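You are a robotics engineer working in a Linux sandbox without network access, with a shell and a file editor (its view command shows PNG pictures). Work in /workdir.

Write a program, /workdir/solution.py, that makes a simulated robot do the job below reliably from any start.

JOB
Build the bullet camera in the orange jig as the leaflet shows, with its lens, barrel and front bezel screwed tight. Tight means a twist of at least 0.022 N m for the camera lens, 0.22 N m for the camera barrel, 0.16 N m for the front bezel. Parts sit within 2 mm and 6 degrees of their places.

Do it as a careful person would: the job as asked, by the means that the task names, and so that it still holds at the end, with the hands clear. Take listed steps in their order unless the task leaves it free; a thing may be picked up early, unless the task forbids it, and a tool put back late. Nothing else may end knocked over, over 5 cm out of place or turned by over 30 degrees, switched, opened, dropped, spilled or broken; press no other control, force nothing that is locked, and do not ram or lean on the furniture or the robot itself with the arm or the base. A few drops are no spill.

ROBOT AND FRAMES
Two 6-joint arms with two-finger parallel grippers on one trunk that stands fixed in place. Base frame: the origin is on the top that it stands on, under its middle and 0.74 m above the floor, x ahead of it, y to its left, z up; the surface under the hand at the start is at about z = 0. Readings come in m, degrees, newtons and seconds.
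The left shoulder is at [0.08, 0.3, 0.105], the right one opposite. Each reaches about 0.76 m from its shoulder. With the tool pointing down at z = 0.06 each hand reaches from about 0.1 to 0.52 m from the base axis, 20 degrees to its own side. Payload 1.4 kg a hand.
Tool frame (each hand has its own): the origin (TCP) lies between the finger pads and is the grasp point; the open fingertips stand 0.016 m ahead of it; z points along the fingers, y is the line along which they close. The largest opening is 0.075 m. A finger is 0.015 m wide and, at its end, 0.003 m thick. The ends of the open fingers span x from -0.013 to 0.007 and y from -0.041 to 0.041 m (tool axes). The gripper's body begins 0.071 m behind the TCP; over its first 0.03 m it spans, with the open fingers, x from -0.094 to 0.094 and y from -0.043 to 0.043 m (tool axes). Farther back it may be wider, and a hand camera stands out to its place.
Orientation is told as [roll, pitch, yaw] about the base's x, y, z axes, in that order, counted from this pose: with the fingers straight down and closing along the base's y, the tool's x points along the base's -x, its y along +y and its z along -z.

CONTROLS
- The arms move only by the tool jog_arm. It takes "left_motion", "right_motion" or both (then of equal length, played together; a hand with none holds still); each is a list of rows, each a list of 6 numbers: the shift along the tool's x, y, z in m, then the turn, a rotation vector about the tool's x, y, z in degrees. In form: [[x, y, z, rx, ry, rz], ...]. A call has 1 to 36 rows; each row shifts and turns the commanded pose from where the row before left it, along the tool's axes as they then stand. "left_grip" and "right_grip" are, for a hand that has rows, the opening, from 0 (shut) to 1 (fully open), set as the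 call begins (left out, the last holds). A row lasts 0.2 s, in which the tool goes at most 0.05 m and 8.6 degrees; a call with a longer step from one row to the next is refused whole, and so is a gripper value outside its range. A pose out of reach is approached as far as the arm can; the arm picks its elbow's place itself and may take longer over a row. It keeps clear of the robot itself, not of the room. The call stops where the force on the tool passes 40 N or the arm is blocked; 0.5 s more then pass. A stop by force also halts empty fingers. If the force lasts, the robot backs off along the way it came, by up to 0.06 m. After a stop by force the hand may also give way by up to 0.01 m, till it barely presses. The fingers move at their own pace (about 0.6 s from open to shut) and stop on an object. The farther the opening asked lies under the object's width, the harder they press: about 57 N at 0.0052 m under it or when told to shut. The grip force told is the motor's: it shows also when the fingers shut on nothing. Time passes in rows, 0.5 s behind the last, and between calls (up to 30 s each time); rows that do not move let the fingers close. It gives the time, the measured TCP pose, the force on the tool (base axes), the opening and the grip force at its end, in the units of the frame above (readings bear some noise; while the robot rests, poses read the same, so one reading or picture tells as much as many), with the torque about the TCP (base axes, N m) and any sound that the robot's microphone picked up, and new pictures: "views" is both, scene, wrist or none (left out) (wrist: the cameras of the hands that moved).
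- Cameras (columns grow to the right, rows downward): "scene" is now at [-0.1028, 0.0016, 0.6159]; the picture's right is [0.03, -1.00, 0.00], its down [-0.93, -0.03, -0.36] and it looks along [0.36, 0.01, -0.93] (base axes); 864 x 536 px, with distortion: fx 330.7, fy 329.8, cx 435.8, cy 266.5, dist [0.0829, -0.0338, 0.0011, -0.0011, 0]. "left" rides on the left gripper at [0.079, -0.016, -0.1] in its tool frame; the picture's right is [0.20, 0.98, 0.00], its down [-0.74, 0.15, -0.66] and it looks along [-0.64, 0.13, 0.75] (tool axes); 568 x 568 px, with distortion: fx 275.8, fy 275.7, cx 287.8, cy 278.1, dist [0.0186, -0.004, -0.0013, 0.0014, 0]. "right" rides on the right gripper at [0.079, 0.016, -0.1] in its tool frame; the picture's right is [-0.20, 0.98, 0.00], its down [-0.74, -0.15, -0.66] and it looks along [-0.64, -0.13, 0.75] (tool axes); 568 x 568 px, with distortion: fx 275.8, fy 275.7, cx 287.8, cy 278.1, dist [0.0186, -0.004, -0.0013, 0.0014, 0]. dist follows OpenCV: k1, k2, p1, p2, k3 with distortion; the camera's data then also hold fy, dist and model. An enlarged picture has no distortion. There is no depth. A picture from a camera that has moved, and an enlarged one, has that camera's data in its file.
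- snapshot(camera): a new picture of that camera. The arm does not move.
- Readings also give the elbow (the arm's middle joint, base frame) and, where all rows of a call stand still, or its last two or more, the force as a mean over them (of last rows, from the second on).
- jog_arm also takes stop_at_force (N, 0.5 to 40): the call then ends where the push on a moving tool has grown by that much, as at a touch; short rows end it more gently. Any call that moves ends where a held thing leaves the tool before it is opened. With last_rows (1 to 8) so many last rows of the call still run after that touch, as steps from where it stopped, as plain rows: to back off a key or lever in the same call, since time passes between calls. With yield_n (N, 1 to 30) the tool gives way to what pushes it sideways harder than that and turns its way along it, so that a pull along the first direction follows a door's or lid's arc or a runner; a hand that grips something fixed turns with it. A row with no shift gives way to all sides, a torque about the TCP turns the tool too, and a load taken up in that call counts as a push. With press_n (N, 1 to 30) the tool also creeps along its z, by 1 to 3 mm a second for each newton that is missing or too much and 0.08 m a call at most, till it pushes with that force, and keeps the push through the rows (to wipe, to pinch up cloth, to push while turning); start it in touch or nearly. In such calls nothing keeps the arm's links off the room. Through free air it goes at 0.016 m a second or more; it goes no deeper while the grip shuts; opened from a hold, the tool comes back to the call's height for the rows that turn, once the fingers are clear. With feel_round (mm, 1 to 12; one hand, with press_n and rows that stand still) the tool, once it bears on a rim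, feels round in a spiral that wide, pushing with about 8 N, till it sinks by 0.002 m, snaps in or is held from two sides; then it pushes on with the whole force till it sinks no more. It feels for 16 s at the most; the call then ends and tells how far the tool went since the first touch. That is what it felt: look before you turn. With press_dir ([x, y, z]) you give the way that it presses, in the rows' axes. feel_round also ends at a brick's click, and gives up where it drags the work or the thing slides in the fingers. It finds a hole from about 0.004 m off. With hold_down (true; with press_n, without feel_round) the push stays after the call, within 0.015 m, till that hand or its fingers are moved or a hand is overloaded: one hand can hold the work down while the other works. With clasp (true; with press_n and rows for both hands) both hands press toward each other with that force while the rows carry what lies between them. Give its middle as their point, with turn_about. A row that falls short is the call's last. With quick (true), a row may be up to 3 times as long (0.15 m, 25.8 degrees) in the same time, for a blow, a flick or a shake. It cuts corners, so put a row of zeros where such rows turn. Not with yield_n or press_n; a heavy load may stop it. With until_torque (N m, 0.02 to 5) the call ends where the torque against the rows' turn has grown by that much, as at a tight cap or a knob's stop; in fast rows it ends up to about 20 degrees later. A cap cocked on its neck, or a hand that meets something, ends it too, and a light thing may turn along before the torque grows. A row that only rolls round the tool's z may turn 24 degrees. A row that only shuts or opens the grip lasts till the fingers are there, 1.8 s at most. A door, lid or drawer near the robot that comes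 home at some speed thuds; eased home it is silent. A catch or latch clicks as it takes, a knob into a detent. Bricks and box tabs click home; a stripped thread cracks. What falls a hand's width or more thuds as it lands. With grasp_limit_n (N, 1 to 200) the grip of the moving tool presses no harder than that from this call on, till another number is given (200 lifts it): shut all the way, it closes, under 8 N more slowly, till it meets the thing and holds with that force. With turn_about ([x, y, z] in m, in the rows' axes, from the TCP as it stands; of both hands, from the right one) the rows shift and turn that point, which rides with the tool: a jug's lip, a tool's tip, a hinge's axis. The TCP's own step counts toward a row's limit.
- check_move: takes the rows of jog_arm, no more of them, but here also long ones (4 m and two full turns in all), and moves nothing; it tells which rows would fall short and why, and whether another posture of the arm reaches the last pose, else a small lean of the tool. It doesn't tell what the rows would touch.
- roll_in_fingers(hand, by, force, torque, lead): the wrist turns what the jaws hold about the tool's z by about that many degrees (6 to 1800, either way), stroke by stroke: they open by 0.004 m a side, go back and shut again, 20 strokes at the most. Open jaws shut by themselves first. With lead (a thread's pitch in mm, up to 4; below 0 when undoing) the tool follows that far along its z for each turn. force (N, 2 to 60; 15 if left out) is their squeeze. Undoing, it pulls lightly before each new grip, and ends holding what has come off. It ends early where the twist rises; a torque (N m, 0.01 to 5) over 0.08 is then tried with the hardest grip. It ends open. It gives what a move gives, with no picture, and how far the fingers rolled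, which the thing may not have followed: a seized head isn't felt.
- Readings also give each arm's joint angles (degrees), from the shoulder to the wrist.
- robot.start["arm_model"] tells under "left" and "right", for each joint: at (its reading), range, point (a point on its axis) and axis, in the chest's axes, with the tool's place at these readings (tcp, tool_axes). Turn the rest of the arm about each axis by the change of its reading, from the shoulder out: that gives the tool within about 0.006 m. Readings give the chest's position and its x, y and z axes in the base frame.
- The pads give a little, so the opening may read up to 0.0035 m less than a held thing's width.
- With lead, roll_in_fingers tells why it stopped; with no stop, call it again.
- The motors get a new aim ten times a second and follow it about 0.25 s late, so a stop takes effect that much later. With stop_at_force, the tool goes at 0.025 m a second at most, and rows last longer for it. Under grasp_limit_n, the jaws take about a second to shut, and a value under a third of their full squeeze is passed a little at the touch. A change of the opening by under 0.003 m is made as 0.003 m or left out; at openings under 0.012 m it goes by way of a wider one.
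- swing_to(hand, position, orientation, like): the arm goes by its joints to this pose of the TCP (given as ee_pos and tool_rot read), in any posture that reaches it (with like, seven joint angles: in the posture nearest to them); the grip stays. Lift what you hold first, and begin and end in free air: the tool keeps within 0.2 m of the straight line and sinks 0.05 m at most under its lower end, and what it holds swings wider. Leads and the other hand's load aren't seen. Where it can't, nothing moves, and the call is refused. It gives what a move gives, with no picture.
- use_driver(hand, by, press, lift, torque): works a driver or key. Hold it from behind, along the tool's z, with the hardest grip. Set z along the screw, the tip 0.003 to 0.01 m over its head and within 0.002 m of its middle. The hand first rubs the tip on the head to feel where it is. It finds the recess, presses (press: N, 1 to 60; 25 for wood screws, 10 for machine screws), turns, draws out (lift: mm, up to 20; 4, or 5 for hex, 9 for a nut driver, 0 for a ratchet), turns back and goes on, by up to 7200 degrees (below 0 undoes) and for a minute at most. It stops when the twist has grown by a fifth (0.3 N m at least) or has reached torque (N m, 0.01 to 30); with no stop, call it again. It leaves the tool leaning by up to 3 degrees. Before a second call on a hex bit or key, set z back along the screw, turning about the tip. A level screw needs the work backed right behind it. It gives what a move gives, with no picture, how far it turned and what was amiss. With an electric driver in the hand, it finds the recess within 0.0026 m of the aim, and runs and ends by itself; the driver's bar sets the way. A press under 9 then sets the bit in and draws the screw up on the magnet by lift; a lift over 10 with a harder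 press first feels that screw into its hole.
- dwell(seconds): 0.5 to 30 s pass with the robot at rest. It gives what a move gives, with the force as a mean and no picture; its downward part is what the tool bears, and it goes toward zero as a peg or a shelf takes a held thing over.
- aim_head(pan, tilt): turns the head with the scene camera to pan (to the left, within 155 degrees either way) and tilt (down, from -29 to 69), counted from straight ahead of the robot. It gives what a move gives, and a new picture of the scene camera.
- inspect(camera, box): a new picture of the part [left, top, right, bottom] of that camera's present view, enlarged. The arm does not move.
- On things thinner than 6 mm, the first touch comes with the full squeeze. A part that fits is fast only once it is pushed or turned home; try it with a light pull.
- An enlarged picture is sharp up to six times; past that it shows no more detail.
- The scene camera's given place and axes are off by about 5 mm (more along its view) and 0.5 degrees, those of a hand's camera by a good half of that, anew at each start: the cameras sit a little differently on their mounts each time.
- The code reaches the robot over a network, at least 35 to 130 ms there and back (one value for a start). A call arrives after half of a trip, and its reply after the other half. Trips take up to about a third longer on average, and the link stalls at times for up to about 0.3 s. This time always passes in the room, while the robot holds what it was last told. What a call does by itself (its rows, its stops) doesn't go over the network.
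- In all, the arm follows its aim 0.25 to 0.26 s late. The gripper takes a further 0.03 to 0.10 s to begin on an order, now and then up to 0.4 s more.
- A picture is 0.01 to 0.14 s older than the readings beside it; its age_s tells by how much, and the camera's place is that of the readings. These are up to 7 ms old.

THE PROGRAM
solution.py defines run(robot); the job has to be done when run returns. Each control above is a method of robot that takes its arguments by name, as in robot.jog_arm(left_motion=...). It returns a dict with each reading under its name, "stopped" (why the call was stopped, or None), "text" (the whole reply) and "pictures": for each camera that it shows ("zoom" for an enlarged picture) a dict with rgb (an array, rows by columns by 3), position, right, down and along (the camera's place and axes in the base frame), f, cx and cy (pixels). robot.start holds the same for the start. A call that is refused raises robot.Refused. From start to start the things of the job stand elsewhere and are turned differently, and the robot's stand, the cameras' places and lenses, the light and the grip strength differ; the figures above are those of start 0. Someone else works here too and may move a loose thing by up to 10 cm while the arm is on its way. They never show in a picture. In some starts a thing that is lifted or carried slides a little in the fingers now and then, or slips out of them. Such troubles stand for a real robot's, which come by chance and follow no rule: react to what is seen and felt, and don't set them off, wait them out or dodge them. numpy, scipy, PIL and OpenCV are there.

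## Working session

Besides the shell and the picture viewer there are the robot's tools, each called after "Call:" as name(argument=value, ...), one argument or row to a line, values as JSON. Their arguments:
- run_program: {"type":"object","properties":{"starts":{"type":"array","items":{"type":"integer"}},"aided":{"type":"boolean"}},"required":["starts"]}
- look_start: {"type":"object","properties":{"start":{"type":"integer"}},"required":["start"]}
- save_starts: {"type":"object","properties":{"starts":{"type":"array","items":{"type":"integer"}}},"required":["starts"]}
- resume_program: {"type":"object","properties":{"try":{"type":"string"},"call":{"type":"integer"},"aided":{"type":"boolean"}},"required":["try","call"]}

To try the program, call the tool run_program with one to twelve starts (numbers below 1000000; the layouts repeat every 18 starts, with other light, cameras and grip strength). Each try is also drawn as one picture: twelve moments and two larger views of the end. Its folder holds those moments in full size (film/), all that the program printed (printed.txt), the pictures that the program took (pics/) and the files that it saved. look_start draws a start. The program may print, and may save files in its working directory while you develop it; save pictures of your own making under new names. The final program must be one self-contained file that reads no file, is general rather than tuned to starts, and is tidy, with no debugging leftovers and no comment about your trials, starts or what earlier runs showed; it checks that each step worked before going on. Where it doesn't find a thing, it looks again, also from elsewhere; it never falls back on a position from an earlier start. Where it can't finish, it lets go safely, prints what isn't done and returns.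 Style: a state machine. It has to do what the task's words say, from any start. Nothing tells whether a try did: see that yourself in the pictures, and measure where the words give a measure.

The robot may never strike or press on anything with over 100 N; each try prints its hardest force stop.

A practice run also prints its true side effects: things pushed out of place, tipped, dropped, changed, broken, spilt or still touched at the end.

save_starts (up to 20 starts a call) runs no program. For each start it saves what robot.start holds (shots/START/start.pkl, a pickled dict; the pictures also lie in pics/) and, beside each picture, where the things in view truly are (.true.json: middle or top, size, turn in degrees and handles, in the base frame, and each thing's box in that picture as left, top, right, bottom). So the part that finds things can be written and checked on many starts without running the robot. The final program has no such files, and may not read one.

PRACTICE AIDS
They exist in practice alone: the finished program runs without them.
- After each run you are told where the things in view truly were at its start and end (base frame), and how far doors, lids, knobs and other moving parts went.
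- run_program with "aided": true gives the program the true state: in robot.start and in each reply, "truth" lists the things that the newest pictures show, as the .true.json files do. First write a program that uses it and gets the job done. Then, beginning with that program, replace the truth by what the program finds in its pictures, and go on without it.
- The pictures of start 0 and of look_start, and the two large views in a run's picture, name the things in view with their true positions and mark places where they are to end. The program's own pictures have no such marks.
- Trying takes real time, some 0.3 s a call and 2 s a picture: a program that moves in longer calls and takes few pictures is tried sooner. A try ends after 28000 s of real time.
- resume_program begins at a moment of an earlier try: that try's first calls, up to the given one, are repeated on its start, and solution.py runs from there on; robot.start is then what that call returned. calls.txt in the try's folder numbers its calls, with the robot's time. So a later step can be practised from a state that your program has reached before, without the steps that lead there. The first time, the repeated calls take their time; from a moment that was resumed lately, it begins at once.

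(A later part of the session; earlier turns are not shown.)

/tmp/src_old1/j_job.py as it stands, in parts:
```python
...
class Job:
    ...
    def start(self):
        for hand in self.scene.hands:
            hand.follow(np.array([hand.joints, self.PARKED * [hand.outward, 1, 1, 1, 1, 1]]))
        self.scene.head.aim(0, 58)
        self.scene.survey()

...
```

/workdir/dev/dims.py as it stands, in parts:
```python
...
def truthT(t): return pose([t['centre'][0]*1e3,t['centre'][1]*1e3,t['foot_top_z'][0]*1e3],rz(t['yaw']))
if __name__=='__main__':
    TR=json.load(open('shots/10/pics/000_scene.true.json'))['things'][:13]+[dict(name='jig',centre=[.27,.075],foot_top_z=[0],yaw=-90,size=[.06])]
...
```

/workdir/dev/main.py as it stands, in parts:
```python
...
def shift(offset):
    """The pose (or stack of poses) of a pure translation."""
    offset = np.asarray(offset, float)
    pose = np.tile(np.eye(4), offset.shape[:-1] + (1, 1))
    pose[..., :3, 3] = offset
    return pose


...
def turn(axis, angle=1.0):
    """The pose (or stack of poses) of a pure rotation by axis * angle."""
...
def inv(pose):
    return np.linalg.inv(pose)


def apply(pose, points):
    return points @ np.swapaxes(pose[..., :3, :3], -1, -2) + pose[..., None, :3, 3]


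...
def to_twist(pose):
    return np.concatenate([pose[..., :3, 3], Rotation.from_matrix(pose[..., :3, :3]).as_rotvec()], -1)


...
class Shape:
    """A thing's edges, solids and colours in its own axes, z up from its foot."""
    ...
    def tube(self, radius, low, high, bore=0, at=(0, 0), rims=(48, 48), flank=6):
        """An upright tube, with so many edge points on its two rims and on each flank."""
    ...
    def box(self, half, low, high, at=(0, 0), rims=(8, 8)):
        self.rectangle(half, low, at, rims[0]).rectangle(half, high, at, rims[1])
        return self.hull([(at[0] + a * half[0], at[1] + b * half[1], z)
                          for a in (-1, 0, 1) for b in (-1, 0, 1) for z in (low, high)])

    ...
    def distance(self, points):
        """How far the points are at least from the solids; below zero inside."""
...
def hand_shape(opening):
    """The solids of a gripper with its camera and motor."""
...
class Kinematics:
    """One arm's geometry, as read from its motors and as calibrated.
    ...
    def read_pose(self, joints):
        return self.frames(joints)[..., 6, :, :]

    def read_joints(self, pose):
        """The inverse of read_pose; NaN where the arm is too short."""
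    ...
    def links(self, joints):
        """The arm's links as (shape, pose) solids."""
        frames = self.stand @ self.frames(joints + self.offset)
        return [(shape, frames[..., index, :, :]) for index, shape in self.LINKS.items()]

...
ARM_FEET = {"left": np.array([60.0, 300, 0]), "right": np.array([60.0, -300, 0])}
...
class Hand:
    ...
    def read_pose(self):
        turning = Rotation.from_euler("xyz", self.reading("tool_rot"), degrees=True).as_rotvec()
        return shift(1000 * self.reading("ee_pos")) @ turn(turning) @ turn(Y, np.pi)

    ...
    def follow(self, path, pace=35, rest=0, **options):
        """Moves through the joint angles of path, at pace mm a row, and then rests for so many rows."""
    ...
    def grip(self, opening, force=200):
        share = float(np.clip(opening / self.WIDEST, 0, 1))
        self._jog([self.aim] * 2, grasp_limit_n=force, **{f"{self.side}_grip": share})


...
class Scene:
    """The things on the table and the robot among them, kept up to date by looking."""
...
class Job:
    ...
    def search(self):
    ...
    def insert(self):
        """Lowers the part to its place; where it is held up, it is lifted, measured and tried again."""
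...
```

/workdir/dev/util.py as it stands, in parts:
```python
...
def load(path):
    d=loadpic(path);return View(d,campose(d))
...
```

```bash
cd /workdir && cat full.sh build.sh sm.sh lg.sh v.sh; cat dev/hooks.py dev/off.py; ls dev runs | tr '\n' ' ' | cut -c1-1500
```

```text
#!/bin/bash
# full.sh [run call]: dev solution that runs the whole job, or from a checkpoint
cd /workdir; ./build.sh; a=""; [ -n "$1" ] && a=",('$1',$2)"
cat > solution.py <<EOT
import sys; sys.path.insert(0,'/workdir/dev')
from hooks import *
@guarded
def run(robot): go(robot$a)
EOT
#!/bin/bash
cd /workdir; cat src/*.py > dev/main.py; python3 -c "import sys; sys.path.insert(0,'dev'); import main"
#!/bin/bash
# sm.sh run: anomalies in each log
for d in $(ls -dv /workdir/runs/$1*); do echo "## $(basename $d) $(grep '==' $d/log.txt | tail -1 | cut -c1-50)"; grep "Setback\|EXC\|Not done\|stopped in.*\(left the\|force\|block\)\|reach,\|sound\|thud" $d/log.txt | sed "s/  */ /g; s/F \[.*\] w/w/; s/\['stop.*//" | cut -c1-${2:-150} | head -${3:-12}; done
#!/bin/bash
# lg.sh [run] [width]: log of the last (or given) run; plain jogs are left out unless ALL=1
d=$(ls -d /workdir/runs/$1* | tail -1); cat $d/log.txt | sed "s/'grasp_limit_n'/lim/; s/'left_grip'/g/; s/'right_grip'/g/; s/  */ /g; s/\[ /[/g; s/ \]/]/g; s/\['stop.*//" | awk -v all=$ALL '/^\[[0-9]*\] jog [lr] [0-9]* F/ && !/stop|reach/ && !all {p=$0; next} /^\[[0-9]*\] z / && p {sub(/.* F /,"F ",p); sub(/ t .*/,"",p); $0=$0" "p} {print; p=""}' | cut -c1-${2:-200}
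#!/bin/bash
# v.sh run width n1 n2 ... : montage of fit pictures
d=$(ls -d /workdir/runs/$1* | tail -1); w=$2; shift; shift; rm -f /tmp/m.png; fs=""
for n in "$@"; do fs="$fs $(ls $d/fit/$(printf %03d $n)_*)"; done
python3 /workdir/mont.py $((1800/w < $# ? 1800/w : $#)) $w $fs
"""dev only: logging by wrapping the program's methods"""
from util import *
import builtins,traceback
cv2.setNumThreads(1)
G=type('G',(),dict(n=0,pic=0,f=None,scene=None,truth={},t0=time.time(),last=None,save=True))
def L(*a):
    if G.f is None: G.f=open('log.txt','w');os.makedirs('fit',exist_ok=True)
    print('[%d]'%G.n,*a,file=G.f,flush=True)
def P(T): return '%s t%.1f y%.1f'%(T[:3,3].round(1),tilt_of(T)/DEG,yaw_of(T)/DEG)
def wrapm(cls,name):
    def deco(f):
        old=getattr(cls,name);setattr(cls,name,lambda *a,**k:f(old,*a,**k))
    return deco
@wrapm(Link,'__call__')
def _(old,s,control,**k):
    r=old(s,control,**k);G.n+=1
    if control=='jog_arm':
        h='left' if 'left_motion' in k else 'right'
        ex=[l for l in r['text'].split('\n') if l and not l.startswith(('left_','right_','chest','head','t:')) and 'allow' not in l]
        L(' jog',h[0],len(k[h+'_motion']),{a:(round(b,2) if isinstance(b,float) else b) for a,b in k.items() if 'motion' not in a} or '','F',r[h+'_ft_force'],r[h+'_wrist_torque'],'w%.1f'%(r[h+'_width']*1e3),r[h+'_grip_force'],'t',r['t'],r['stopped'] or '',ex or '')
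    if 'truth' in r:
        G.truth={}
        for t in r['truth']: G.truth.setdefault(t['name'],[]).append(t)
    return r
def TR(name): return ' | '.join('%s t%s y%s'%((np.array(t['centre'])*1e3).round(0),t['tilt'],t['yaw']) for t in G.truth.get(name,[]))
@wrapm(Scene,'_measure')
def _(old,s,view,shape,predict,others,*a):
    fit,noise=old(s,view,shape,predict,others,*a);g=predict();G.last=(fit,s.belief.surprise(g,fit.pose,noise),(apply(fit.pose,shape.middle)-apply(g.pose,shape.middle))[0],others)
    return fit,noise
def save(view,shape,pose,name,others=()):
    G.pic+=1
    if G.save:
        with open('fits.pkl','ab') as f: pickle.dump((G.pic,name,view.focal,view.centre,pose,view.pose,(lambda P:P[~view.clear(apply(pose,P),others)])(view.outline(shape,pose)[0])),f)
        im=draw(view,[(shape,pose)],1,True,others);cv2.imwrite('fit/%03d_%s.jpg'%(G.pic,name.replace(' ','_')),im)
    return '#%d'%G.pic
@wrapm(Scene,'sight')
def _(old,s,camera,view,thing,*a,**k):
    G.last=None;r=old(s,camera,view,thing,*a,**k)
    if G.last:
        f,sur,d,o=G.last;L('  see',camera.name[0],thing.kind.name,'ok' if r else 'NO','s%.2f v%.2f m%.1f'%(f.score,f.share_seen,sur),d.round(1),P(thing.pose),save(view,thing.shape,f.pose,thing.kind.name,o))
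    return r
@wrapm(Scene,'look_at_fingers')
def _(old,s,hand):
    r=old(s,hand);f,sur,d,o=G.last;L('  fingers',hand.side,r,'s%.2f m%.1f'%(f.score,sur),d.round(1));return r
@wrapm(main,'identify')
def _(old,view,kind,place,solids):
    r=old(view,kind,place,solids);L('  id',kind.name,place.round(0),'%.2f'%r[0],(P(r[1])+' '+save(view,kind.shape,inv(view.pose)@r[1],'id_'+kind.name,solids)) if r[0] else '');return r
def say(*a):
    L('SAY',*a)
    if not a[0].endswith(('in place.','is tight.')): builtins.print(a[0][:110])
main.print=say
def checkpoint(job,name,**extra):
    link=job.scene.link;r=link.robot;link.robot=None;link.readings.pop('pictures',None)
    pickle.dump((job,extra,G.n),open(name+'.pkl','wb'));link.robot=r;L('CHECKPOINT',name)
def restore(path,robot):
    job,extra,G.n=pickle.load(open(path,'rb'));job.scene.link.robot=robot;job.scene.link.readings.update(robot.start)
    K={k.name:k for k in Scene.KINDS}
    for t in job.scene.things: t.kind=K[t.kind.name];t.shape=t.kind.shape
    return job,extra
@wrapm(Hand,'settle')
def _(old,s,pose,*a,**k):
    G.target=pose;G.errs=[polar(s,pose)]
    try: return old(s,pose,*a,**k)
    finally: L(' settled',*G.errs);G.target=None
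G.target=None
def polar(h,pose): return (turn(Z,-h.joints[0])[:3,:3]@h.error(pose)).round(1)
@wrapm(Hand,'_jog')
def _(old,s,*a,**k):
    r=old(s,*a,**k)
    if G.target is not None: G.errs+=[polar(s,G.target),'%.2f'%(s.lag[0]/DEG)]
    return r
@wrapm(Planner,'move')
def _(old,s,part,goal,*a,**k):
    t=time.time();m=old(s,part,goal,*a,**k);start=part.pose
    L('plan',part.kind.name,'%.1f %.1fs'%(m.cost,time.time()-t),m.hand and(m.hand.side,'lean %.0f'%(180-tilt_of(m.grasp)/DEG),*[str((m.hand.joints_for(T@m.grasp)/DEG).round()) for T in(start,m.goal)]));return m
def snap(j,cam,pts,name,m=6):
    pts=np.atleast_2d(pts);v=cam.look(np.vstack([pts+m*w for w in(X,-X,Y,-Y)]));G.pic+=1
    cv2.imwrite('fit/%03d_%s.jpg'%(G.pic,name),(255*(np.clip(v.image[...,::-1],0,255)/255)**.7).astype(np.uint8));L('snap',name,'#%d'%G.pic)
def guarded(f):
    def run(robot):
        try: f(robot)
        except Exception as e: L('EXC',repr(e),[(f.name,f.lineno) for f in traceback.extract_tb(e.__traceback__) if f.name not in('_','<lambda>')]);builtins.print('EXC',repr(e))
    return run
@wrapm(Planner,'route')
def _(old,s,hand,goal,solids,*a,**k):
    t=time.time();p=old(s,hand,goal,solids,*a,**k);t=time.time()-t;r=s.clearance(hand,p,solids)
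    if t>1.5 or r.min()<min(r[0],r[-1],18)-1: L(' route',hand.side,'%.1fs'%t,r[0].round(),r.min().round(),r[-1].round())
    return p

STATES='begin calibrate choose search approach grasp lift set_aside carry insert let_go check seated reach_for_thread run_down tighten recover finish'.split()
def _st(name):
    old=getattr(Job,name)
    def f(s):
        if name in('choose','carry','insert','reach_for_thread','recover','grasp','check'):
            os.makedirs('ck',exist_ok=True);link=s.scene.link;r=link.robot;link.robot=None;link.readings.pop('pictures',None)
            pickle.dump((s,name,G.n),open('ck/%d.pkl'%G.n,'wb'));link.robot=r
        p=s.part;extra=''
        if name in('seated',): extra=P(inv(s.goal(s.step.seat))@p.pose)
        L('==',name,len(s.fitted),p and p.kind.name,s.hand.side[0],'%.0fs'%(time.time()-G.t0),extra,TR(p.kind.name) if p and G.truth else '')
        return old(s)
    setattr(Job,name,f)
for n in STATES:
    if hasattr(Job,n): _st(n)
@wrapm(Job,'lower')
def _(old,s,tool,*a,**k):
    G.low=[];G.lowtool=tool;r=old(s,tool,*a,**k);L(' lower %.1f'%r,'errs',np.round(G.low,1));G.low=None;return r
G.low=None
@wrapm(Hand,'glide')
def _(old,s,*p,**k):
    r=old(s,*p,**k)
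    if G.low is not None: G.low.append(s.error(p[-1])[2])
    return r
def go(robot,ck=None):
    if not ck: j=Job(robot)
    else:
        j,name=restore(glob.glob('/workdir/runs/%s*/ck/%s.pkl'%ck)[0],robot)
        for t in j.scene.things: t.unknown.belief=j.scene.belief
        Job.begin=getattr(Job,name)
    for c in [j.scene.head.camera]+[h.camera for h in j.scene.hands]: c.lens={k:v for k,v in c.lens.items() if k!='rgb'}
    j.run()
from util import *
def ck(path):
    job,extra,n=pickle.load(open(glob.glob('/workdir/runs/'+path+'.pkl')[0],'rb'))
    K={k.name:k for k in Scene.KINDS}
    for t in job.scene.things: t.kind=K[t.kind.name];t.shape=t.kind.shape
    return job
dev: __pycache__ ba1.pkl ba1.py ba2.py ba3.py ba4.py csurvey.py dims.py ex.py fingerfit.py hooks.py lash.py lib0.py main.py off.py refit.py tsearch.py util.py vis0.py  runs: 002_start0 003_start10 004_start10 005_start10 006_start10 007_start10 008_start10 009_start10 010_start0 010_start1 010_start10 010_start11 010_start12 010_start13 010_start14 010_start15 010_start16 010_start17 010_start2 010_start3 010_start4 010_start5 010_start6 010_start7 010_start8 010_start9 011_start12 011_start13 011_start14 011_start15 011_start16 011_start17 012_start0 012_start12 012_start2 012_start7 013_start10 014_start10 015_start10 016_start10 017_start10 018_start10 019_start10 020_start10 021_start10 022_start10 023_start10 024_start10 025_start10 026_start10 027_start10 028_start10 029_start10 030_start10 031_start10 032_start10 033_start10 034_start10 035_start10 036_start1 036_start10 037_start0 037_start13 037_start15 037_start2 037_start5 037_start7 
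```

```bash
cd /workdir && ./sm.sh 037 190 8; cat dev/util.py | head -40
```

```text
## 037_start0 [256] == finish 4 brass spacer r 789s  [ 227. -103
[209] jog r 13 w18.3 0.1 t 322.6 ["right hand out of reach, approached as far as the arm can: row 10 (row 10: the arm would meet the robot's body; short by 0.006 m and 0.0 degrees)"]
[210] jog r 4 w18.3 0.2 t 323.4 ["right hand out of reach, approached as far as the arm can: row 1 (row 1: the arm would meet the robot's body; short by 0.019 m and 0.0 degrees)"]
[211] jog r 4 w18.3 0.0 t 324.3 ["right hand out of reach, approached as far as the arm can: row 1 (row 1: the arm would meet the robot's body; short by 0.019 m and 0.0 degrees)"]
[211] SAY Setback: the right arm was stopped: out of reach.
[214] jog r 5 w18.3 0.1 t 335.9 ["right hand out of reach, approached as far as the arm can: row 3 (row 3: the arm would meet the robot's body; short by 0.033 m and 0.0 degrees)"]
[215] jog r 4 w18.3 0.0 t 336.6 ["right hand out of reach, approached as far as the arm can: row 1 (row 1: the arm would meet the robot's body; short by 0.016 m and 0.0 degrees)"]
[216] jog r 4 w18.3 0.0 t 337.4 ["right hand out of reach, approached as far as the arm can: row 1 (row 1: the arm would meet the robot's body; short by 0.017 m and 0.0 degrees)"]
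[216] SAY Setback: the right arm was stopped: out of reach.
## 037_start2 [369] == finish 6 camera lens r 878s  [ 123. -184.
[81] SAY Setback: the sensor board had to be set aside.
[322] jog r 10 w65.7 0.0 t 484.1 ["right hand out of reach, approached as far as the arm can: row 8 (row 8: the arm would meet the robot's body; short by 0.01 m and 0.0 degrees)"]
[323] jog r 3 w65.7 0.0 t 484.9 ["right hand out of reach, approached as far as the arm can: row 1 (row 1: the arm would meet the robot's body; short by 0.013 m and 0.0 degrees)"]
[324] jog r 3 w65.7 0.0 t 485.7 ["right hand out of reach, approached as far as the arm can: row 1 (row 1: the arm would meet the robot's body; short by 0.012 m and 0.0 degrees)"]
[324] SAY Setback: the right arm was stopped: out of reach.
[327] jog r 5 w65.7 0.1 t 491.1 ["right hand out of reach, approached as far as the arm can: row 3 (row 3: the arm would meet the robot's body; short by 0.012 m and 0.0 degrees)"]
[328] jog r 3 w65.7 0.0 t 491.9 ["right hand out of reach, approached as far as the arm can: row 1 (row 1: the arm would meet the robot's body; short by 0.011 m and 0.0 degrees)"]
[329] jog r 3 w65.7 0.0 t 492.7 ["right hand out of reach, approached as far as the arm can: row 1 (row 1: the arm would meet the robot's body; short by 0.011 m and 0.0 degrees)"]
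## 037_start5 [751] == finish 13 front bezel l 2383s  [278.  80.
[440] jog l 28 w17.7 0.0 t 759.4 ["left hand out of reach, approached as far as the arm can: row 19 (row 19: the arm would meet the robot's body; short by 0.008 m and 4.0 degrees)"]
[441] jog l 10 w17.7 0.2 t 760.3 ["left hand out of reach, approached as far as the arm can: row 1 (row 1: the arm would meet the robot's body; short by 0.011 m and 6.0 degrees)"]
[442] jog l 10 w17.7 0.1 t 761.2 ["left hand out of reach, approached as far as the arm can: row 1 (row 1: the arm would meet the robot's body; short by 0.012 m and 6.0 degrees)"]
[442] SAY Setback: the left arm was stopped: out of reach.
## 037_start7 [297] == finish 0 tail cap r 788s  [ 368. -123.   
[129] SAY Setback: the tail cap does not sit in its place.
[139] SAY Setback: the tail cap is not where it was.
[254] SAY Setback: the tail cap does not go on.
[257] SAY Setback: the tail cap is not in the fingers as it should be.
[260] SAY Setback: the tail cap is not in the fingers as it should be.
[272] SAY Setback: the tail cap had to be set aside.
[279] SAY Setback: the right hand met something.
[285] SAY Setback: the right hand met something.
## 037_start13 [478] == finish 6 camera lens r 1062s  [ 187. -189
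[235] jog l 19 w53.8 0.0 t 364.1 ["left hand out of reach, approached as far as the arm can: row 2 (row 2: the arm would meet the robot's body; short by 0.002 m and 7.0 degrees)"]
[236] jog l 18 w53.8 0.1 t 365.2 ["left hand out of reach, approached as far as the arm can: row 1 (row 1: the arm would meet the robot's body; short by 0.002 m and 7.0 degrees)"]
[237] jog l 18 w53.8 0.1 t 366.3 ["left hand out of reach, approached as far as the arm can: row 1 (row 1: the arm would meet the robot's body; short by 0.002 m and 7.0 degrees)"]
[237] SAY Setback: the left arm was stopped: out of reach.
[306] jog r 27 w17.9 0.0 t 475.6 ["right hand out of reach, approached as far as the arm can: row 5 (row 5: the arm would meet the robot's body; short by 0.006 m and 5.0 degrees)"]
[323] SAY Setback: the fingers did not get round the camera lens.
[337] SAY Setback: the fingers did not get round the camera lens.
[353] SAY Setback: the fingers did not get round the camera lens.
## 037_start15 [238] == finish 3 brass spacer r 671s  [ 292. -358
[72] SAY Setback: the camera barrel lies otherwise than it seemed to.
[191] jog r 10 w53.9 0.0 t 289.2 ["right hand out of reach, approached as far as the arm can: row 8 (row 8: the arm would meet the robot's body; short by 0.012 m and 0.0 degrees)"]
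[192] jog r 3 w53.9 0.0 t 290.0 ["right hand out of reach, approached as far as the arm can: row 1 (row 1: the arm would meet the robot's body; short by 0.012 m and 0.0 degrees)"]
[193] jog r 3 w53.9 0.0 t 290.8 ["right hand out of reach, approached as far as the arm can: row 1 (row 1: the arm would meet the robot's body; short by 0.012 m and 0.0 degrees)"]
[193] SAY Setback: the right arm was stopped: out of reach.
[196] jog r 5 w53.9 0.1 t 300.1 ["right hand out of reach, approached as far as the arm can: row 3 (row 3: the arm would meet the robot's body; short by 0.009 m and 0.0 degrees)"]
[197] jog r 3 w53.9 0.2 t 300.9 ["right hand out of reach, approached as far as the arm can: row 1 (row 1: the arm would meet the robot's body; short by 0.01 m and 0.0 degrees)"]
[198] jog r 3 w53.9 0.1 t 301.7 ["right hand out of reach, approached as far as the arm can: row 1 (row 1: the arm would meet the robot's body; short by 0.009 m and 0.0 degrees)"]
import sys,json,glob,pickle,os,time; sys.path.insert(0,'/workdir/dev')
from main import *
import main
np.set_printoptions(precision=2,suppress=True,linewidth=200)
def loadpic(path):
    d=json.load(open(path[:-4]+'.json'));d['rgb']=cv2.imread(path)[...,::-1].copy();return d
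def campose(d):
    T=shift(np.array(d['position'])*1e3);T[:3,:3]=Rotation.from_matrix(np.array([d['right'],d['down'],d['along']]).T).as_matrix();return T
def load(path):
    d=loadpic(path);return View(d,campose(d))
def draw(v,items,scale=1,crop=False,others=()):
    im=cv2.resize((255*(np.clip(v.image[...,::-1],0,255)/255)**.7).astype(np.uint8),None,fx=scale,fy=scale,interpolation=cv2.INTER_CUBIC)
    for M,T in items:
        P,uv,n,_=v.outline(M,T)
        if not len(P): continue
        ok=v.clear(apply(T,P),others);w=max(1.5,.2*v.focal/T[2,3]);d,st=[a[:,4] for a in v._edges_across(uv,n,4,w)]
        for p,g,o in zip(uv,(abs(d)<w*.8)&(st>.2),ok): cv2.circle(im,tuple(int(x) for x in np.clip((p+.5)*scale-.5,-1e4,1e4)*16),16,(255,128,0) if not o else(0,255,0) if g else(0,0,255),-1,cv2.LINE_AA,4)
    if crop:
        c=(uv.min(0)+uv.max(0))/2*scale;s=min(1500,int((uv.max(0)-uv.min(0)).max()*scale*1.3)+10);im=cv2.getRectSubPix(im,(s,s),tuple(c))
    return im
def montage(ims,cols,w,out='/tmp/m.png',labels=None):
    ims=[cv2.resize(i,(w,int(i.shape[0]*w/i.shape[1])),interpolation=cv2.INTER_AREA if w<i.shape[1] else cv2.INTER_CUBIC) for i in ims];h=max(i.shape[0] for i in ims)
    ims=[cv2.copyMakeBorder(i,0,h-i.shape[0],0,0,cv2.BORDER_CONSTANT) for i in ims]
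    for i,l in zip(ims,labels or []): cv2.putText(i,l,(3,14),0,0.45,(0,0,0),3);cv2.putText(i,l,(3,14),0,0.45,(0,255,255),1)
    while len(ims)%cols: ims.append(np.zeros_like(ims[0]))
    cv2.imwrite(out,np.vstack([np.hstack(ims[i:i+cols]) for i in range(0,len(ims),cols)]))
U=np.array([1,1,1,DEG,DEG,DEG])
def fits_of(run):
    d=sorted(glob.glob('/workdir/runs/%s*'%run))[-1];J=[(f,json.load(open(f))) for f in sorted(glob.glob(d+'/pics/*zoom.json'))];f=open(d+'/fits.pkl','rb');R={}
    while 1:
        try: n,name,fo,ce,pose,cam,hid=pickle.load(f)
        except EOFError: return R
        c=sorted((norm(np.array(j['position'])*1e3-cam[:3,3]),p) for p,j in J if abs(j['f']-fo)<.01 and abs(j['cx']-ce[0])<.01 and abs(j['cy']-ce[1])<.01)
        if c: R[n]=(c[0][1][:-5]+'.png',pose,name,cam)
```

```bash
cd /workdir && grep -h -i "body\|itself" runs/0*/log.txt | sed "s/  */ /g; s/F \[.*\] w/w/" | cut -c1-330 | grep -v SAY | sort | uniq | head -40; ls runs/037_start0; head -c 600 runs/037_start0/calls.txt
```

```text
[191] jog r 10 w53.9 0.0 t 289.2 ["right hand out of reach, approached as far as the arm can: row 8 (row 8: the arm would meet the robot's body; short by 0.012 m and 0.0 degrees)"]
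[192] jog r 3 w53.9 0.0 t 290.0 ["right hand out of reach, approached as far as the arm can: row 1 (row 1: the arm would meet the robot's body; short by 0.012 m and 0.0 degrees)"]
[193] jog r 3 w53.9 0.0 t 290.8 ["right hand out of reach, approached as far as the arm can: row 1 (row 1: the arm would meet the robot's body; short by 0.012 m and 0.0 degrees)"]
[196] jog r 5 w53.9 0.1 t 300.1 ["right hand out of reach, approached as far as the arm can: row 3 (row 3: the arm would meet the robot's body; short by 0.009 m and 0.0 degrees)"]
[197] jog r 3 w53.9 0.2 t 300.9 ["right hand out of reach, approached as far as the arm can: row 1 (row 1: the arm would meet the robot's body; short by 0.01 m and 0.0 degrees)"]
[198] jog r 3 w53.9 0.1 t 301.7 ["right hand out of reach, approached as far as the arm can: row 1 (row 1: the arm would meet the robot's body; short by 0.009 m and 0.0 degrees)"]
[201] jog r 5 w53.9 0.0 t 310.9 ["right hand out of reach, approached as far as the arm can: row 3 (row 3: the arm would meet the robot's body; short by 0.015 m and 0.0 degrees)"]
[202] jog r 3 w53.9 0.0 t 311.7 ["right hand out of reach, approached as far as the arm can: row 1 (row 1: the arm would meet the robot's body; short by 0.013 m and 0.0 degrees)"]
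[203] jog r 3 w53.9 0.0 t 312.5 ["right hand out of reach, approached as far as the arm can: row 1 (row 1: the arm would meet the robot's body; short by 0.014 m and 0.0 degrees)"]
[206] jog r 5 w53.9 0.0 t 323.0 ["right hand out of reach, approached as far as the arm can: row 3 (row 3: the arm would meet the robot's body; short by 0.005 m and 0.0 degrees)"]
[207] jog r 3 w53.9 0.0 t 323.8 ["right hand out of reach, approached as far as the arm can: row 1 (row 1: the arm would meet the robot's body; short by 0.008 m and 1.0 degrees)"]
[208] jog r 27 w17.7 0.0 t 368.7 ["right hand out of reach, approached as far as the arm can: row 9 (row 9: the arm would meet the robot's body; short by 0.009 m and 3.0 degrees)"]
[208] jog r 3 w53.9 0.1 t 324.6 ["right hand out of reach, approached as far as the arm can: row 1 (row 1: the arm would meet the robot's body; short by 0.008 m and 1.0 degrees)"]
[209] jog r 13 w18.3 0.1 t 322.6 ["right hand out of reach, approached as far as the arm can: row 10 (row 10: the arm would meet the robot's body; short by 0.006 m and 0.0 degrees)"]
[210] jog r 4 w18.3 0.2 t 323.4 ["right hand out of reach, approached as far as the arm can: row 1 (row 1: the arm would meet the robot's body; short by 0.019 m and 0.0 degrees)"]
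[211] jog r 4 w18.3 0.0 t 324.3 ["right hand out of reach, approached as far as the arm can: row 1 (row 1: the arm would meet the robot's body; short by 0.019 m and 0.0 degrees)"]
[211] jog r 5 w53.9 0.0 t 334.3 ["right hand out of reach, approached as far as the arm can: row 3 (row 3: the arm would meet the robot's body; short by 0.012 m and 0.0 degrees)"]
[212] jog r 3 w53.9 0.1 t 335.1 ["right hand out of reach, approached as far as the arm can: row 1 (row 1: the arm would meet the robot's body; short by 0.012 m and 0.0 degrees)"]
[213] jog r 3 w53.9 0.0 t 335.9 ["right hand out of reach, approached as far as the arm can: row 1 (row 1: the arm would meet the robot's body; short by 0.012 m and 0.0 degrees)"]
[214] jog r 5 w18.3 0.1 t 335.9 ["right hand out of reach, approached as far as the arm can: row 3 (row 3: the arm would meet the robot's body; short by 0.033 m and 0.0 degrees)"]
[215] jog r 4 w18.3 0.0 t 336.6 ["right hand out of reach, approached as far as the arm can: row 1 (row 1: the arm would meet the robot's body; short by 0.016 m and 0.0 degrees)"]
[216] jog r 4 w18.3 0.0 t 337.4 ["right hand out of reach, approached as far as the arm can: row 1 (row 1: the arm would meet the robot's body; short by 0.017 m and 0.0 degrees)"]
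[216] jog r 5 w53.9 0.1 t 346.6 ["right hand out of reach, approached as far as the arm can: row 3 (row 3: the arm would meet the robot's body; short by 0.009 m and 0.0 degrees)"]
[217] jog r 3 w53.9 0.1 t 347.4 ["right hand out of reach, approached as far as the arm can: row 1 (row 1: the arm would meet the robot's body; short by 0.01 m and 0.0 degrees)"]
[218] jog r 3 w53.9 0.1 t 348.1 ["right hand out of reach, approached as far as the arm can: row 1 (row 1: the arm would meet the robot's body; short by 0.01 m and 0.0 degrees)"]
[219] jog r 5 w18.3 0.1 t 350.9 ["right hand out of reach, approached as far as the arm can: row 3 (row 3: the arm would meet the robot's body; short by 0.033 m and 0.0 degrees)"]
[220] jog r 3 w18.3 0.1 t 351.7 ["right hand out of reach, approached as far as the arm can: row 1 (row 1: the arm would meet the robot's body; short by 0.032 m and 0.0 degrees)"]
[221] jog r 3 w18.3 0.0 t 352.5 ["right hand out of reach, approached as far as the arm can: row 1 (row 1: the arm would meet the robot's body; short by 0.032 m and 0.0 degrees)"]
[221] jog r 5 w53.9 0.1 t 358.6 ["right hand out of reach, approached as far as the arm can: row 3 (row 3: the arm would meet the robot's body; short by 0.006 m and 0.0 degrees)"]
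[222] jog r 3 w53.9 0.1 t 359.4 ["right hand out of reach, approached as far as the arm can: row 1 (row 1: the arm would meet the robot's body; short by 0.009 m and 0.0 degrees)"]
[223] jog r 3 w53.9 0.0 t 360.2 ["right hand out of reach, approached as far as the arm can: row 1 (row 1: the arm would meet the robot's body; short by 0.009 m and 0.0 degrees)"]
[224] jog r 5 w18.3 0.1 t 365.8 ["right hand out of reach, approached as far as the arm can: row 2 (row 2: the arm would meet the robot's body; short by 0.004 m and 0.0 degrees)"]
[225] jog r 4 w18.3 0.0 t 366.5 ["right hand out of reach, approached as far as the arm can: row 1 (row 1: the arm would meet the robot's body; short by 0.017 m and 0.0 degrees)"]
[226] jog r 4 w18.3 0.0 t 367.3 ["right hand out of reach, approached as far as the arm can: row 1 (row 1: the arm would meet the robot's body; short by 0.017 m and 0.0 degrees)"]
[226] jog r 5 w53.9 0.1 t 371.2 ["right hand out of reach, approached as far as the arm can: row 3 (row 3: the arm would meet the robot's body; short by 0.011 m and 0.0 degrees)"]
[227] jog r 3 w53.9 0.0 t 372.0 ["right hand out of reach, approached as far as the arm can: row 1 (row 1: the arm would meet the robot's body; short by 0.01 m and 0.0 degrees)"]
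[228] jog r 3 w53.9 0.1 t 372.8 ["right hand out of reach, approached as far as the arm can: row 1 (row 1: the arm would meet the robot's body; short by 0.009 m and 0.0 degrees)"]
[229] jog r 5 w18.3 0.1 t 379.7 ["right hand out of reach, approached as far as the arm can: row 3 (row 3: the arm would meet the robot's body; short by 0.032 m and 0.0 degrees)"]
[230] jog r 3 w18.3 0.1 t 380.5 ["right hand out of reach, approached as far as the arm can: row 1 (row 1: the arm would meet the robot's body; short by 0.033 m and 0.0 degrees)"]
[231] jog r 3 w18.3 0.0 t 381.3 ["right hand out of reach, approached as far as the arm can: row 1 (row 1: the arm would meet the robot's body; short by 0.034 m and 0.0 degrees)"]
calls.txt
ck
film
film.png
fit
fits.pkl
log.txt
pics
printed.txt
solution.py
1 3.0 s jog_arm
2 5.9 s jog_arm
3 7.1 s aim_head
4 7.2 s inspect
5 7.3 s inspect
6 7.4 s inspect
7 7.5 s inspect
8 7.6 s inspect
9 7.6 s inspect
10 7.8 s inspect
11 12.3 s inspect
12 16.6 s inspect
13 17.2 s inspect
14 19.8 s inspect
15 20.7 s inspect
16 21.0 s inspect
17 22.3 s inspect
18 23.0 s inspect
19 23.5 s inspect
20 25.2 s inspect
21 26.0 s inspect
22 26.8 s inspect
23 28.2 s inspect
24 29.1 s inspect
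25 29.4 s inspect
26 29.9 s inspect
27 36.6 s inspect
28 37.0 s inspect
29 37.5 s inspect
30 37.9 s inspect
31 38.3 s inspect
32 38.6 s inspect
33 39.0 s inspect
34 39.3 s inspect
35 39.
```

```bash
cd /workdir && cat > solution.py <<'EOT'
import sys; sys.path.insert(0,'/workdir/dev')
from hooks import *
@guarded
def run(robot):
    s=Scene(robot);h=s.hands[1]
    s.hands[0].follow(np.array([s.hands[0].joints,np.array([75,-10,105,82,0,0])*DEG]))
    q0=np.array([0,10,110,60,0,0])*DEG
    h.follow(np.array([h.joints,q0]),rest=3)
    rng=np.random.default_rng(1)
    for i in range(4):
        T=shift([60+rng.uniform(90,160),-300,20])@turn(Z,rng.uniform(-1,1))@turn(Y,np.pi)
        q=h.arm.read_joints(T);P_=np.concatenate([[h.aim],h.arm.read_pose(np.linspace(h.aimed_joints,q,37)[1:])])
        st=to_twist(inv(P_[:-1])@P_[1:]);t=time.time()
        r=robot.check_move(right_motion=np.c_[st[:,:3]/1000,st[:,3:]/DEG].tolist())
        print(T[:3,3].round(),(q/DEG).round(),'%.2f'%(time.time()-t),list(r),r.get('t'),r['text'][:700])
EOT
```

```text
(no output)
```

Call:
run_program(
  starts=[10],
  aided=true,
)

```text
start 10: the program ran to its end; ended at 6 s after 6 calls; force stops 0; side effects: none; picture: runs/038_start10/film.png
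truly, at the start (base frame, m): tail cap middle [0.389, -0.106, 0.039], turned -26.0 degrees; sealing ring middle [0.296, 0.307, 0.018], turned -96.0 degrees; power board middle [0.204, 0.228, 0.021], turned -96.0 degrees; sensor board middle [0.375, 0.039, 0.007], turned -68.0 degrees; diode ring middle [0.287, 0.219, 0.019], turned -96.0 degrees; lens hood middle [0.207, 0.08, 0.009], turned 81.0 degrees; brass spacer middle [0.111, -0.101, 0.006], turned 99.0 degrees; nylon spacer middle [0.214, 0.018, 0.007], turned -37.0 degrees; brass spacer middle [0.14, 0.084, 0.006], turned -100.0 degrees; nylon spacer middle [0.457, -0.108, 0.007], turned 22.0 degrees; camera lens middle [0.241, -0.179, 0.024], turned 87.0 degrees; camera barrel middle [0.407, -0.207, 0.033], turned 78.0 degrees; front bezel middle [0.413, 0.163, 0.007], turned -17.0 degrees; ribbed parts board middle [0.25, 0.268, 0.008], turned -96.0 degrees; leaflet middle [0.581, 0.139, 0.133], turned -88.0 degrees; peg board middle [0.268, -0.13, 0.008], turned -93.0 degrees
truly, at the end (base frame, m): tail cap middle [0.389, -0.106, 0.039], turned -26.0 degrees; sealing ring middle [0.296, 0.307, 0.018], turned -96.0 degrees; power board middle [0.204, 0.228, 0.021], turned -96.0 degrees; sensor board middle [0.375, 0.039, 0.007], turned -68.0 degrees; diode ring middle [0.287, 0.219, 0.019], turned -96.0 degrees; lens hood middle [0.207, 0.08, 0.009], turned 81.0 degrees; brass spacer middle [0.111, -0.101, 0.006], turned 99.0 degrees; nylon spacer middle [0.214, 0.018, 0.007], turned -37.0 degrees; brass spacer middle [0.14, 0.084, 0.006], turned -100.0 degrees; nylon spacer middle [0.457, -0.108, 0.007], turned 22.0 degrees; camera lens middle [0.241, -0.179, 0.024], turned 87.0 degrees; camera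 barrel middle [0.407, -0.207, 0.033], turned 78.0 degrees; front bezel middle [0.413, 0.163, 0.007], turned -17.0 degrees; peg board middle [0.268, -0.13, 0.008], turned -93.0 degrees; orange fuse middle [0.246, 0.492, 0.017], turned -90.0 degrees; fuse stand middle [0.278, 0.555, 0.008], turned -90.0 degrees
[ 186. -300.   20.] [ 13. -22. 147.  55.  -0. -39.] 1.07 ['stopped', 'text', 'every row is in reach', 'truth', 'pictures'] None every row is in reach
[ 160. -300.   20.] [ 15. -29. 150.  59.  -0. -36.] 0.42 ['stopped', 'text', 'right hand would fall short', 'truth', 'pictures'] None right hand would fall short: row 26, 27, 28, 29, 30, 31, 32, 33, 34, 35, 36 (row 26: the arm would meet the robot's body; short by 0.005 m and 1.0 degrees; no clear posture reaches the last pose from here; it does with the tool turned by [-2.0, 15.0, 0.0] degrees about the base axes)
[ 172. -300.   20.] [ -2. -22. 147.  56.   0.   6.] 0.35 ['stopped', 'text', 'right hand would fall short', 'truth', 'pictures'] None right hand would fall short: row 28, 29, 30, 31, 32, 33, 34, 35, 36 (row 28: the arm would meet the robot's body; short by 0.004 m and 0.0 degrees; no clear posture reaches the last pose from here; it does with the tool turned by [-9.0, 12.0, 0.0] degrees about the base axes)
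[ 208. -300.   20.] [ -2. -13. 141.  52.   0.   8.] 0.23 ['stopped', 'text', 'every row is in reach', 'truth', 'pictures'] None every row is in reach
```

```bash
cd /workdir && cat > solution.py <<'EOT'
import sys; sys.path.insert(0,'/workdir/dev')
from hooks import *
import re
@guarded
def run(robot):
    seed=int(abs(robot.start['left_ee_pos'][0]*1e4+robot.start['right_ee_pos'][1]*1e6+robot.start['pictures']['scene']['f']*1e3))
    rng=np.random.default_rng(seed);s=Scene(robot);out=[]
    for k in (0,1):
        h=s.hands[k];o=s.hands[1-k]
        o.follow(np.array([o.aimed_joints,np.array([75*o.outward,-10,105,82,0,0])*DEG]))
        for w in (18,66):
          for j6 in (-70,70):
            q0=np.array([-20*h.outward,10,110,50,0,j6])*DEG
            h.follow(np.array([h.aimed_joints,q0]),rest=3);h.grip(w)
            for i in range(110):
                while 1:
                    a=rng.uniform(-100,60)*DEG*h.outward;r=rng.uniform(70,330) if a*h.outward<-40*DEG else rng.uniform(70,230)
                    z=rng.uniform(15,60) if rng.random()<.5 else rng.uniform(60,220)
                    T=shift(h.arm.foot+[r*np.cos(a),r*np.sin(a),z])@turn(Z,rng.uniform(-np.pi,np.pi))@turn(Y,np.pi+rng.normal()*25*DEG)@turn(X,rng.normal()*8*DEG)
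                    q=h.arm.read_joints(T)
                    if np.isfinite(q).all() and (q>h.arm.LIMITS[0]).all() and (q<h.arm.LIMITS[1]).all(): break
                Q=q+(h.aimed_joints-q)*np.linspace(1,0,37)[1:,None]**1.7
                P_=np.concatenate([[h.aim],h.arm.read_pose(Q)])
                st=to_twist(inv(P_[:-1])@P_[1:])
                try: r=robot.check_move(**{h.side+'_motion':np.c_[st[:,:3]/1000,st[:,3:]/DEG].tolist()})
                except robot.Refused as e: continue
                out.append((h.side,w,Q,r['text']))
    pickle.dump(out,open('rays.pkl','wb'));print(len(out),sum('body' in o[3] for o in out))
EOT
```

```text
(no output)
```

Call:
run_program(
  starts=[10,11,12,13],
  aided=true,
)

```text
start 10: the program ran to its end; ended at 145 s after 898 calls; force stops 0; side effects: cam barrel is still touched; picture: runs/039_start10/film.png
truly, at the start (base frame, m): tail cap middle [0.389, -0.106, 0.039], turned -26.0 degrees; sealing ring middle [0.296, 0.307, 0.018], turned -96.0 degrees; power board middle [0.204, 0.228, 0.021], turned -96.0 degrees; sensor board middle [0.375, 0.039, 0.007], turned -68.0 degrees; diode ring middle [0.287, 0.219, 0.019], turned -96.0 degrees; lens hood middle [0.207, 0.08, 0.009], turned 81.0 degrees; brass spacer middle [0.111, -0.101, 0.006], turned 99.0 degrees; nylon spacer middle [0.214, 0.018, 0.007], turned -37.0 degrees; brass spacer middle [0.14, 0.084, 0.006], turned -100.0 degrees; nylon spacer middle [0.457, -0.108, 0.007], turned 22.0 degrees; camera lens middle [0.241, -0.179, 0.024], turned 87.0 degrees; camera barrel middle [0.407, -0.207, 0.033], turned 78.0 degrees; front bezel middle [0.413, 0.163, 0.007], turned -17.0 degrees; ribbed parts board middle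 [0.25, 0.268, 0.008], turned -96.0 degrees; leaflet middle [0.581, 0.139, 0.133], turned -88.0 degrees; peg board middle [0.268, -0.13, 0.008], turned -93.0 degrees
truly, at the end (base frame, m): tail cap middle [0.389, -0.106, 0.039], turned -26.0 degrees; sealing ring middle [0.296, 0.307, 0.018], turned -96.0 degrees; power board middle [0.204, 0.228, 0.021], turned -96.0 degrees; sensor board middle [0.375, 0.039, 0.007], turned -68.0 degrees; diode ring middle [0.287, 0.219, 0.019], turned -96.0 degrees; lens hood middle [0.207, 0.08, 0.009], turned 81.0 degrees; brass spacer middle [0.111, -0.101, 0.006], turned 99.0 degrees; nylon spacer middle [0.214, 0.018, 0.007], turned -37.0 degrees; brass spacer middle [0.14, 0.084, 0.006], turned -100.0 degrees; nylon spacer middle [0.457, -0.108, 0.007], turned 22.0 degrees; camera lens middle [0.241, -0.179, 0.024], turned 87.0 degrees; camera barrel middle [0.42, -0.168, 0.033], turned 53.0 degrees; front bezel middle [0.413, 0.163, 0.007], turned -17.0 degrees; peg board middle [0.268, -0.13, 0.008], turned -93.0 degrees; orange fuse middle [0.246, 0.492, 0.017], turned -90.0 degrees; fuse stand middle [0.278, 0.555, 0.008], turned -90.0 degrees
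880 222

start 11: the program ran to its end; ended at 188 s after 898 calls; force stops 0; side effects: cam barrel is still touched; picture: runs/039_start11/film.png
truly, at the start (base frame, m): tail cap middle [0.469, -0.063, 0.039], turned 174.0 degrees; sealing ring middle [0.391, 0.357, 0.018], turned -100.0 degrees; power board middle [0.294, 0.285, 0.021], turned -100.0 degrees; sensor board middle [0.176, 0.066, 0.007], turned 101.0 degrees; diode ring middle [0.377, 0.271, 0.019], turned -100.0 degrees; lens hood middle [0.341, 0.034, 0.009], turned 17.0 degrees; brass spacer middle [0.418, -0.125, 0.006], turned 31.0 degrees; nylon spacer middle [0.111, -0.113, 0.007], turned -95.0 degrees; brass spacer middle [0.488, 0.097, 0.006], turned 136.0 degrees; nylon spacer middle [0.352, 0.171, 0.007], turned 96.0 degrees; camera lens middle [0.222, -0.131, 0.024], turned 87.0 degrees; camera barrel middle [0.386, -0.226, 0.033], turned 61.0 degrees; front bezel middle [0.354, -0.039, 0.007], turned 38.0 degrees; ribbed parts board middle [0.343, 0.321, 0.008], turned -100.0 degrees; peg board middle [0.248, -0.082, 0.008], turned -93.0 degrees; leaflet middle [0.623, 0.088, 0.133], turned -91.0 degrees
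truly, at the end (base frame, m): tail cap middle [0.469, -0.063, 0.039], turned 174.0 degrees; sealing ring middle [0.391, 0.357, 0.018], turned -100.0 degrees; power board middle [0.294, 0.285, 0.021], turned -100.0 degrees; sensor board middle [0.176, 0.066, 0.007], turned 101.0 degrees; diode ring middle [0.377, 0.271, 0.019], turned -100.0 degrees; lens hood middle [0.341, 0.034, 0.009], turned 17.0 degrees; brass spacer middle [0.418, -0.125, 0.006], turned 31.0 degrees; nylon spacer middle [0.111, -0.113, 0.007], turned -95.0 degrees; brass spacer middle [0.488, 0.097, 0.006], turned 136.0 degrees; nylon spacer middle [0.352, 0.171, 0.007], turned 96.0 degrees; camera lens middle [0.221, -0.131, 0.024], turned 87.0 degrees; camera barrel middle [0.318, -0.144, 0.033], turned 18.0 degrees; front bezel middle [0.354, -0.039, 0.007], turned 38.0 degrees; peg board middle [0.247, -0.082, 0.008], turned -93.0 degrees; fuse stand middle [0.278, 0.555, 0.008], turned -90.0 degrees; output plug middle [0.31, 0.492, 0.019], turned -90.0 degrees
880 249

start 12: the program ran to its end; ended at 104 s after 898 calls; force stops 0; side effects: none; picture: runs/039_start12/film.png
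truly, at the start (base frame, m): tail cap middle [0.371, -0.224, 0.039], turned -65.0 degrees; sealing ring middle [0.398, 0.278, 0.018], turned -109.0 degrees; power board middle [0.29, 0.221, 0.021], turned -109.0 degrees; sensor board middle [0.427, 0.073, 0.021], turned 75.0 degrees; diode ring middle [0.369, 0.194, 0.019], turned -109.0 degrees; lens hood middle [0.402, -0.012, 0.009], turned -19.0 degrees; brass spacer middle [0.452, -0.202, 0.006], turned 0.0 degrees; nylon spacer middle [0.479, 0.087, 0.007], turned -33.0 degrees; brass spacer middle [0.105, 0.032, 0.006], turned 148.0 degrees; nylon spacer middle [0.37, -0.05, 0.007], turned 24.0 degrees; camera lens middle [0.243, -0.187, 0.024], turned 94.0 degrees; camera barrel middle [0.433, -0.109, 0.033], turned -156.0 degrees; front bezel middle [0.412, 0.09, 0.007], turned 108.0 degrees; ribbed parts board middle [0.344, 0.25, 0.008], turned -109.0 degrees; output plug middle [0.31, 0.442, 0.019], turned -90.0 degrees; peg board middle [0.263, -0.135, 0.008], turned -86.0 degrees
truly, at the end (base frame, m): tail cap middle [0.413, -0.218, 0.039], turned -22.0 degrees; sealing ring middle [0.398, 0.278, 0.018], turned -109.0 degrees; power board middle [0.29, 0.221, 0.021], turned -109.0 degrees; sensor board middle [0.427, 0.073, 0.021], turned 75.0 degrees; diode ring middle [0.369, 0.194, 0.019], turned -109.0 degrees; lens hood middle [0.402, -0.012, 0.009], turned -19.0 degrees; brass spacer middle [0.452, -0.202, 0.006], turned 0.0 degrees; nylon spacer middle [0.479, 0.087, 0.007], turned -33.0 degrees; brass spacer middle [0.105, 0.032, 0.006], turned 148.0 degrees; nylon spacer middle [0.37, -0.05, 0.007], turned 24.0 degrees; camera lens middle [0.243, -0.187, 0.024], turned 94.0 degrees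; camera barrel middle [0.433, -0.109, 0.033], turned -156.0 degrees; front bezel middle [0.412, 0.09, 0.007], turned 108.0 degrees; peg board middle [0.263, -0.135, 0.008], turned -86.0 degrees; purple fuse middle [0.246, 0.484, 0.017], turned -90.0 degrees; orange fuse middle [0.246, 0.442, 0.017], turned -90.0 degrees
880 252

start 13: the program ran to its end; ended at 190 s after 898 calls; force stops 0; side effects: none; picture: runs/039_start13/film.png
truly, at the start (base frame, m): tail cap middle [0.172, 0.071, 0.039], turned 177.0 degrees; sealing ring middle [0.41, 0.233, 0.018], turned -91.0 degrees; power board middle [0.324, 0.147, 0.021], turned -91.0 degrees; sensor board middle [0.393, 0.059, 0.007], turned 98.0 degrees; diode ring middle [0.408, 0.145, 0.019], turned -91.0 degrees; lens hood middle [0.342, -0.01, 0.009], turned -118.0 degrees; brass spacer middle [0.55, -0.307, 0.006], turned -164.0 degrees; nylon spacer middle [0.4, -0.167, 0.007], turned 18.0 degrees; brass spacer middle [0.366, -0.142, 0.006], turned -79.0 degrees; nylon spacer middle [0.338, 0.065, 0.007], turned 17.0 degrees; camera lens middle [0.187, -0.189, 0.011], turned -170.0 degrees; camera barrel middle [0.415, -0.309, 0.033], turned 107.0 degrees; front bezel middle [0.318, -0.211, 0.007], turned -70.0 degrees; ribbed parts board middle [0.367, 0.19, 0.008], turned -91.0 degrees; output plug middle [0.31, 0.392, 0.019], turned -90.0 degrees; output plug middle [0.31, 0.434, 0.019], turned -90.0 degrees
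truly, at the end (base frame, m): tail cap middle [0.172, 0.071, 0.039], turned 177.0 degrees; sealing ring middle [0.41, 0.233, 0.018], turned -91.0 degrees; power board middle [0.324, 0.147, 0.021], turned -91.0 degrees; sensor board middle [0.393, 0.059, 0.007], turned 98.0 degrees; diode ring middle [0.408, 0.145, 0.019], turned -91.0 degrees; lens hood middle [0.342, -0.01, 0.009], turned -118.0 degrees; brass spacer middle [0.55, -0.307, 0.006], turned -164.0 degrees; nylon spacer middle [0.4, -0.167, 0.007], turned 18.0 degrees; brass spacer middle [0.366, -0.142, 0.006], turned -79.0 degrees; nylon spacer middle [0.338, 0.065, 0.007], turned 17.0 degrees; camera lens middle [0.187, -0.189, 0.011], turned -170.0 degrees; camera barrel middle [0.43, -0.266, 0.028], turned -158.0 degrees; front bezel middle [0.318, -0.211, 0.007], turned -70.0 degrees; peg board middle [0.177, -0.103, 0.008], turned -75.0 degrees; red fuse middle [0.246, 0.476, 0.017], turned -90.0 degrees; purple fuse middle [0.246, 0.434, 0.017], turned -90.0 degrees
880 238
```

```bash
cd /workdir && cat > dev/selfc.py <<'EOT'
from util import *
import re,collections
R=[r for f in glob.glob('/workdir/runs/039_*/rays.pkl') for r in pickle.load(open(f,'rb'))]
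print(collections.Counter(re.sub(r'row \d+: ','',(re.findall(r'\((row \d+: [^;]*);',r[3]) or ['ok'])[0]) for r in R))
B=[];F=[]
for side,w,Q,t in R:
    m=re.search(r'\(row (\d+): ([^;]*);',t)
    if m and 'body' in m[2]:
        k=int(m[1])-1
        if k: B.append((side,w,Q[k-1],Q[k]))
    elif not m: F.append((side,w,Q[-1]))
arms={s:Kinematics(ARM_FEET[s]) for s in ARM_FEET}
if __name__=='__main__':
    base=Shape().tube(50,0,65,rims=(0,0)).tube(40,65,140,rims=(0,0));mast=Shape().tube(58,0,15,rims=(0,0)).box((35,42),0,600,(-5,0),(0,0))
    def feats(side,w,q):
        a=arms[side];T=a.read_pose(q);l=a.links(q);h=hand_shape(w)
        def g(sh,P,o):
            rel=inv(o[1])@P;return min(o[0].distance(apply(rel,sh.skin)).min(),sh.distance(apply(inv(rel),o[0].skin)).min())
        return [g(h,T,o) for o in [(base,shift(a.foot)),l[0],l[1],(mast,np.eye(4))]]+[g(*l[2],l[0]),g(*l[2],(mast,np.eye(4)))]
    fb=np.array([feats(s,w,b) for s,w,a,b in B]);ff=np.array([feats(*f) for f in F])
    print(len(B),len(F))
    for k,n in enumerate('base upper fore mast wrist-upper wrist-mast'.split()):
        m=fb.argmin(1)==k
        print(n,m.sum(),np.percentile(fb[m,k],[0,5,25,50,75,95,100]).round() if m.any() else '','free',np.percentile(ff[:,k],[0,.5,2,5,10,25]).round())
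EOT
cd dev; python3 selfc.py
```

```text
Counter({'ok': 2559, "the arm would meet the robot's body": 961})
961 2559
base 1 [-31. -31. -31. -31. -31. -31. -31.] free [-33.  -8.   3.  11.  19.  36.]
upper 73 [-36. -35. -33. -28. -21. -15. -10.] free [-36. -25. -17.  -9.  -3.  15.]
fore 788 [-23. -20. -18. -18. -17. -14.  -0.] free [-23. -23. -22. -21. -20. -18.]
mast 64 [-35. -34. -32. -27. -22. -18.  -7.] free [-35. -29. -13.   5.  26.  79.]
wrist-upper 0  free [17. 32. 48. 63. 74. 97.]
wrist-mast 35 [-35. -35. -31. -26. -24. -20. -18.] free [-33. -28. -10.  21.  53. 120.]
```

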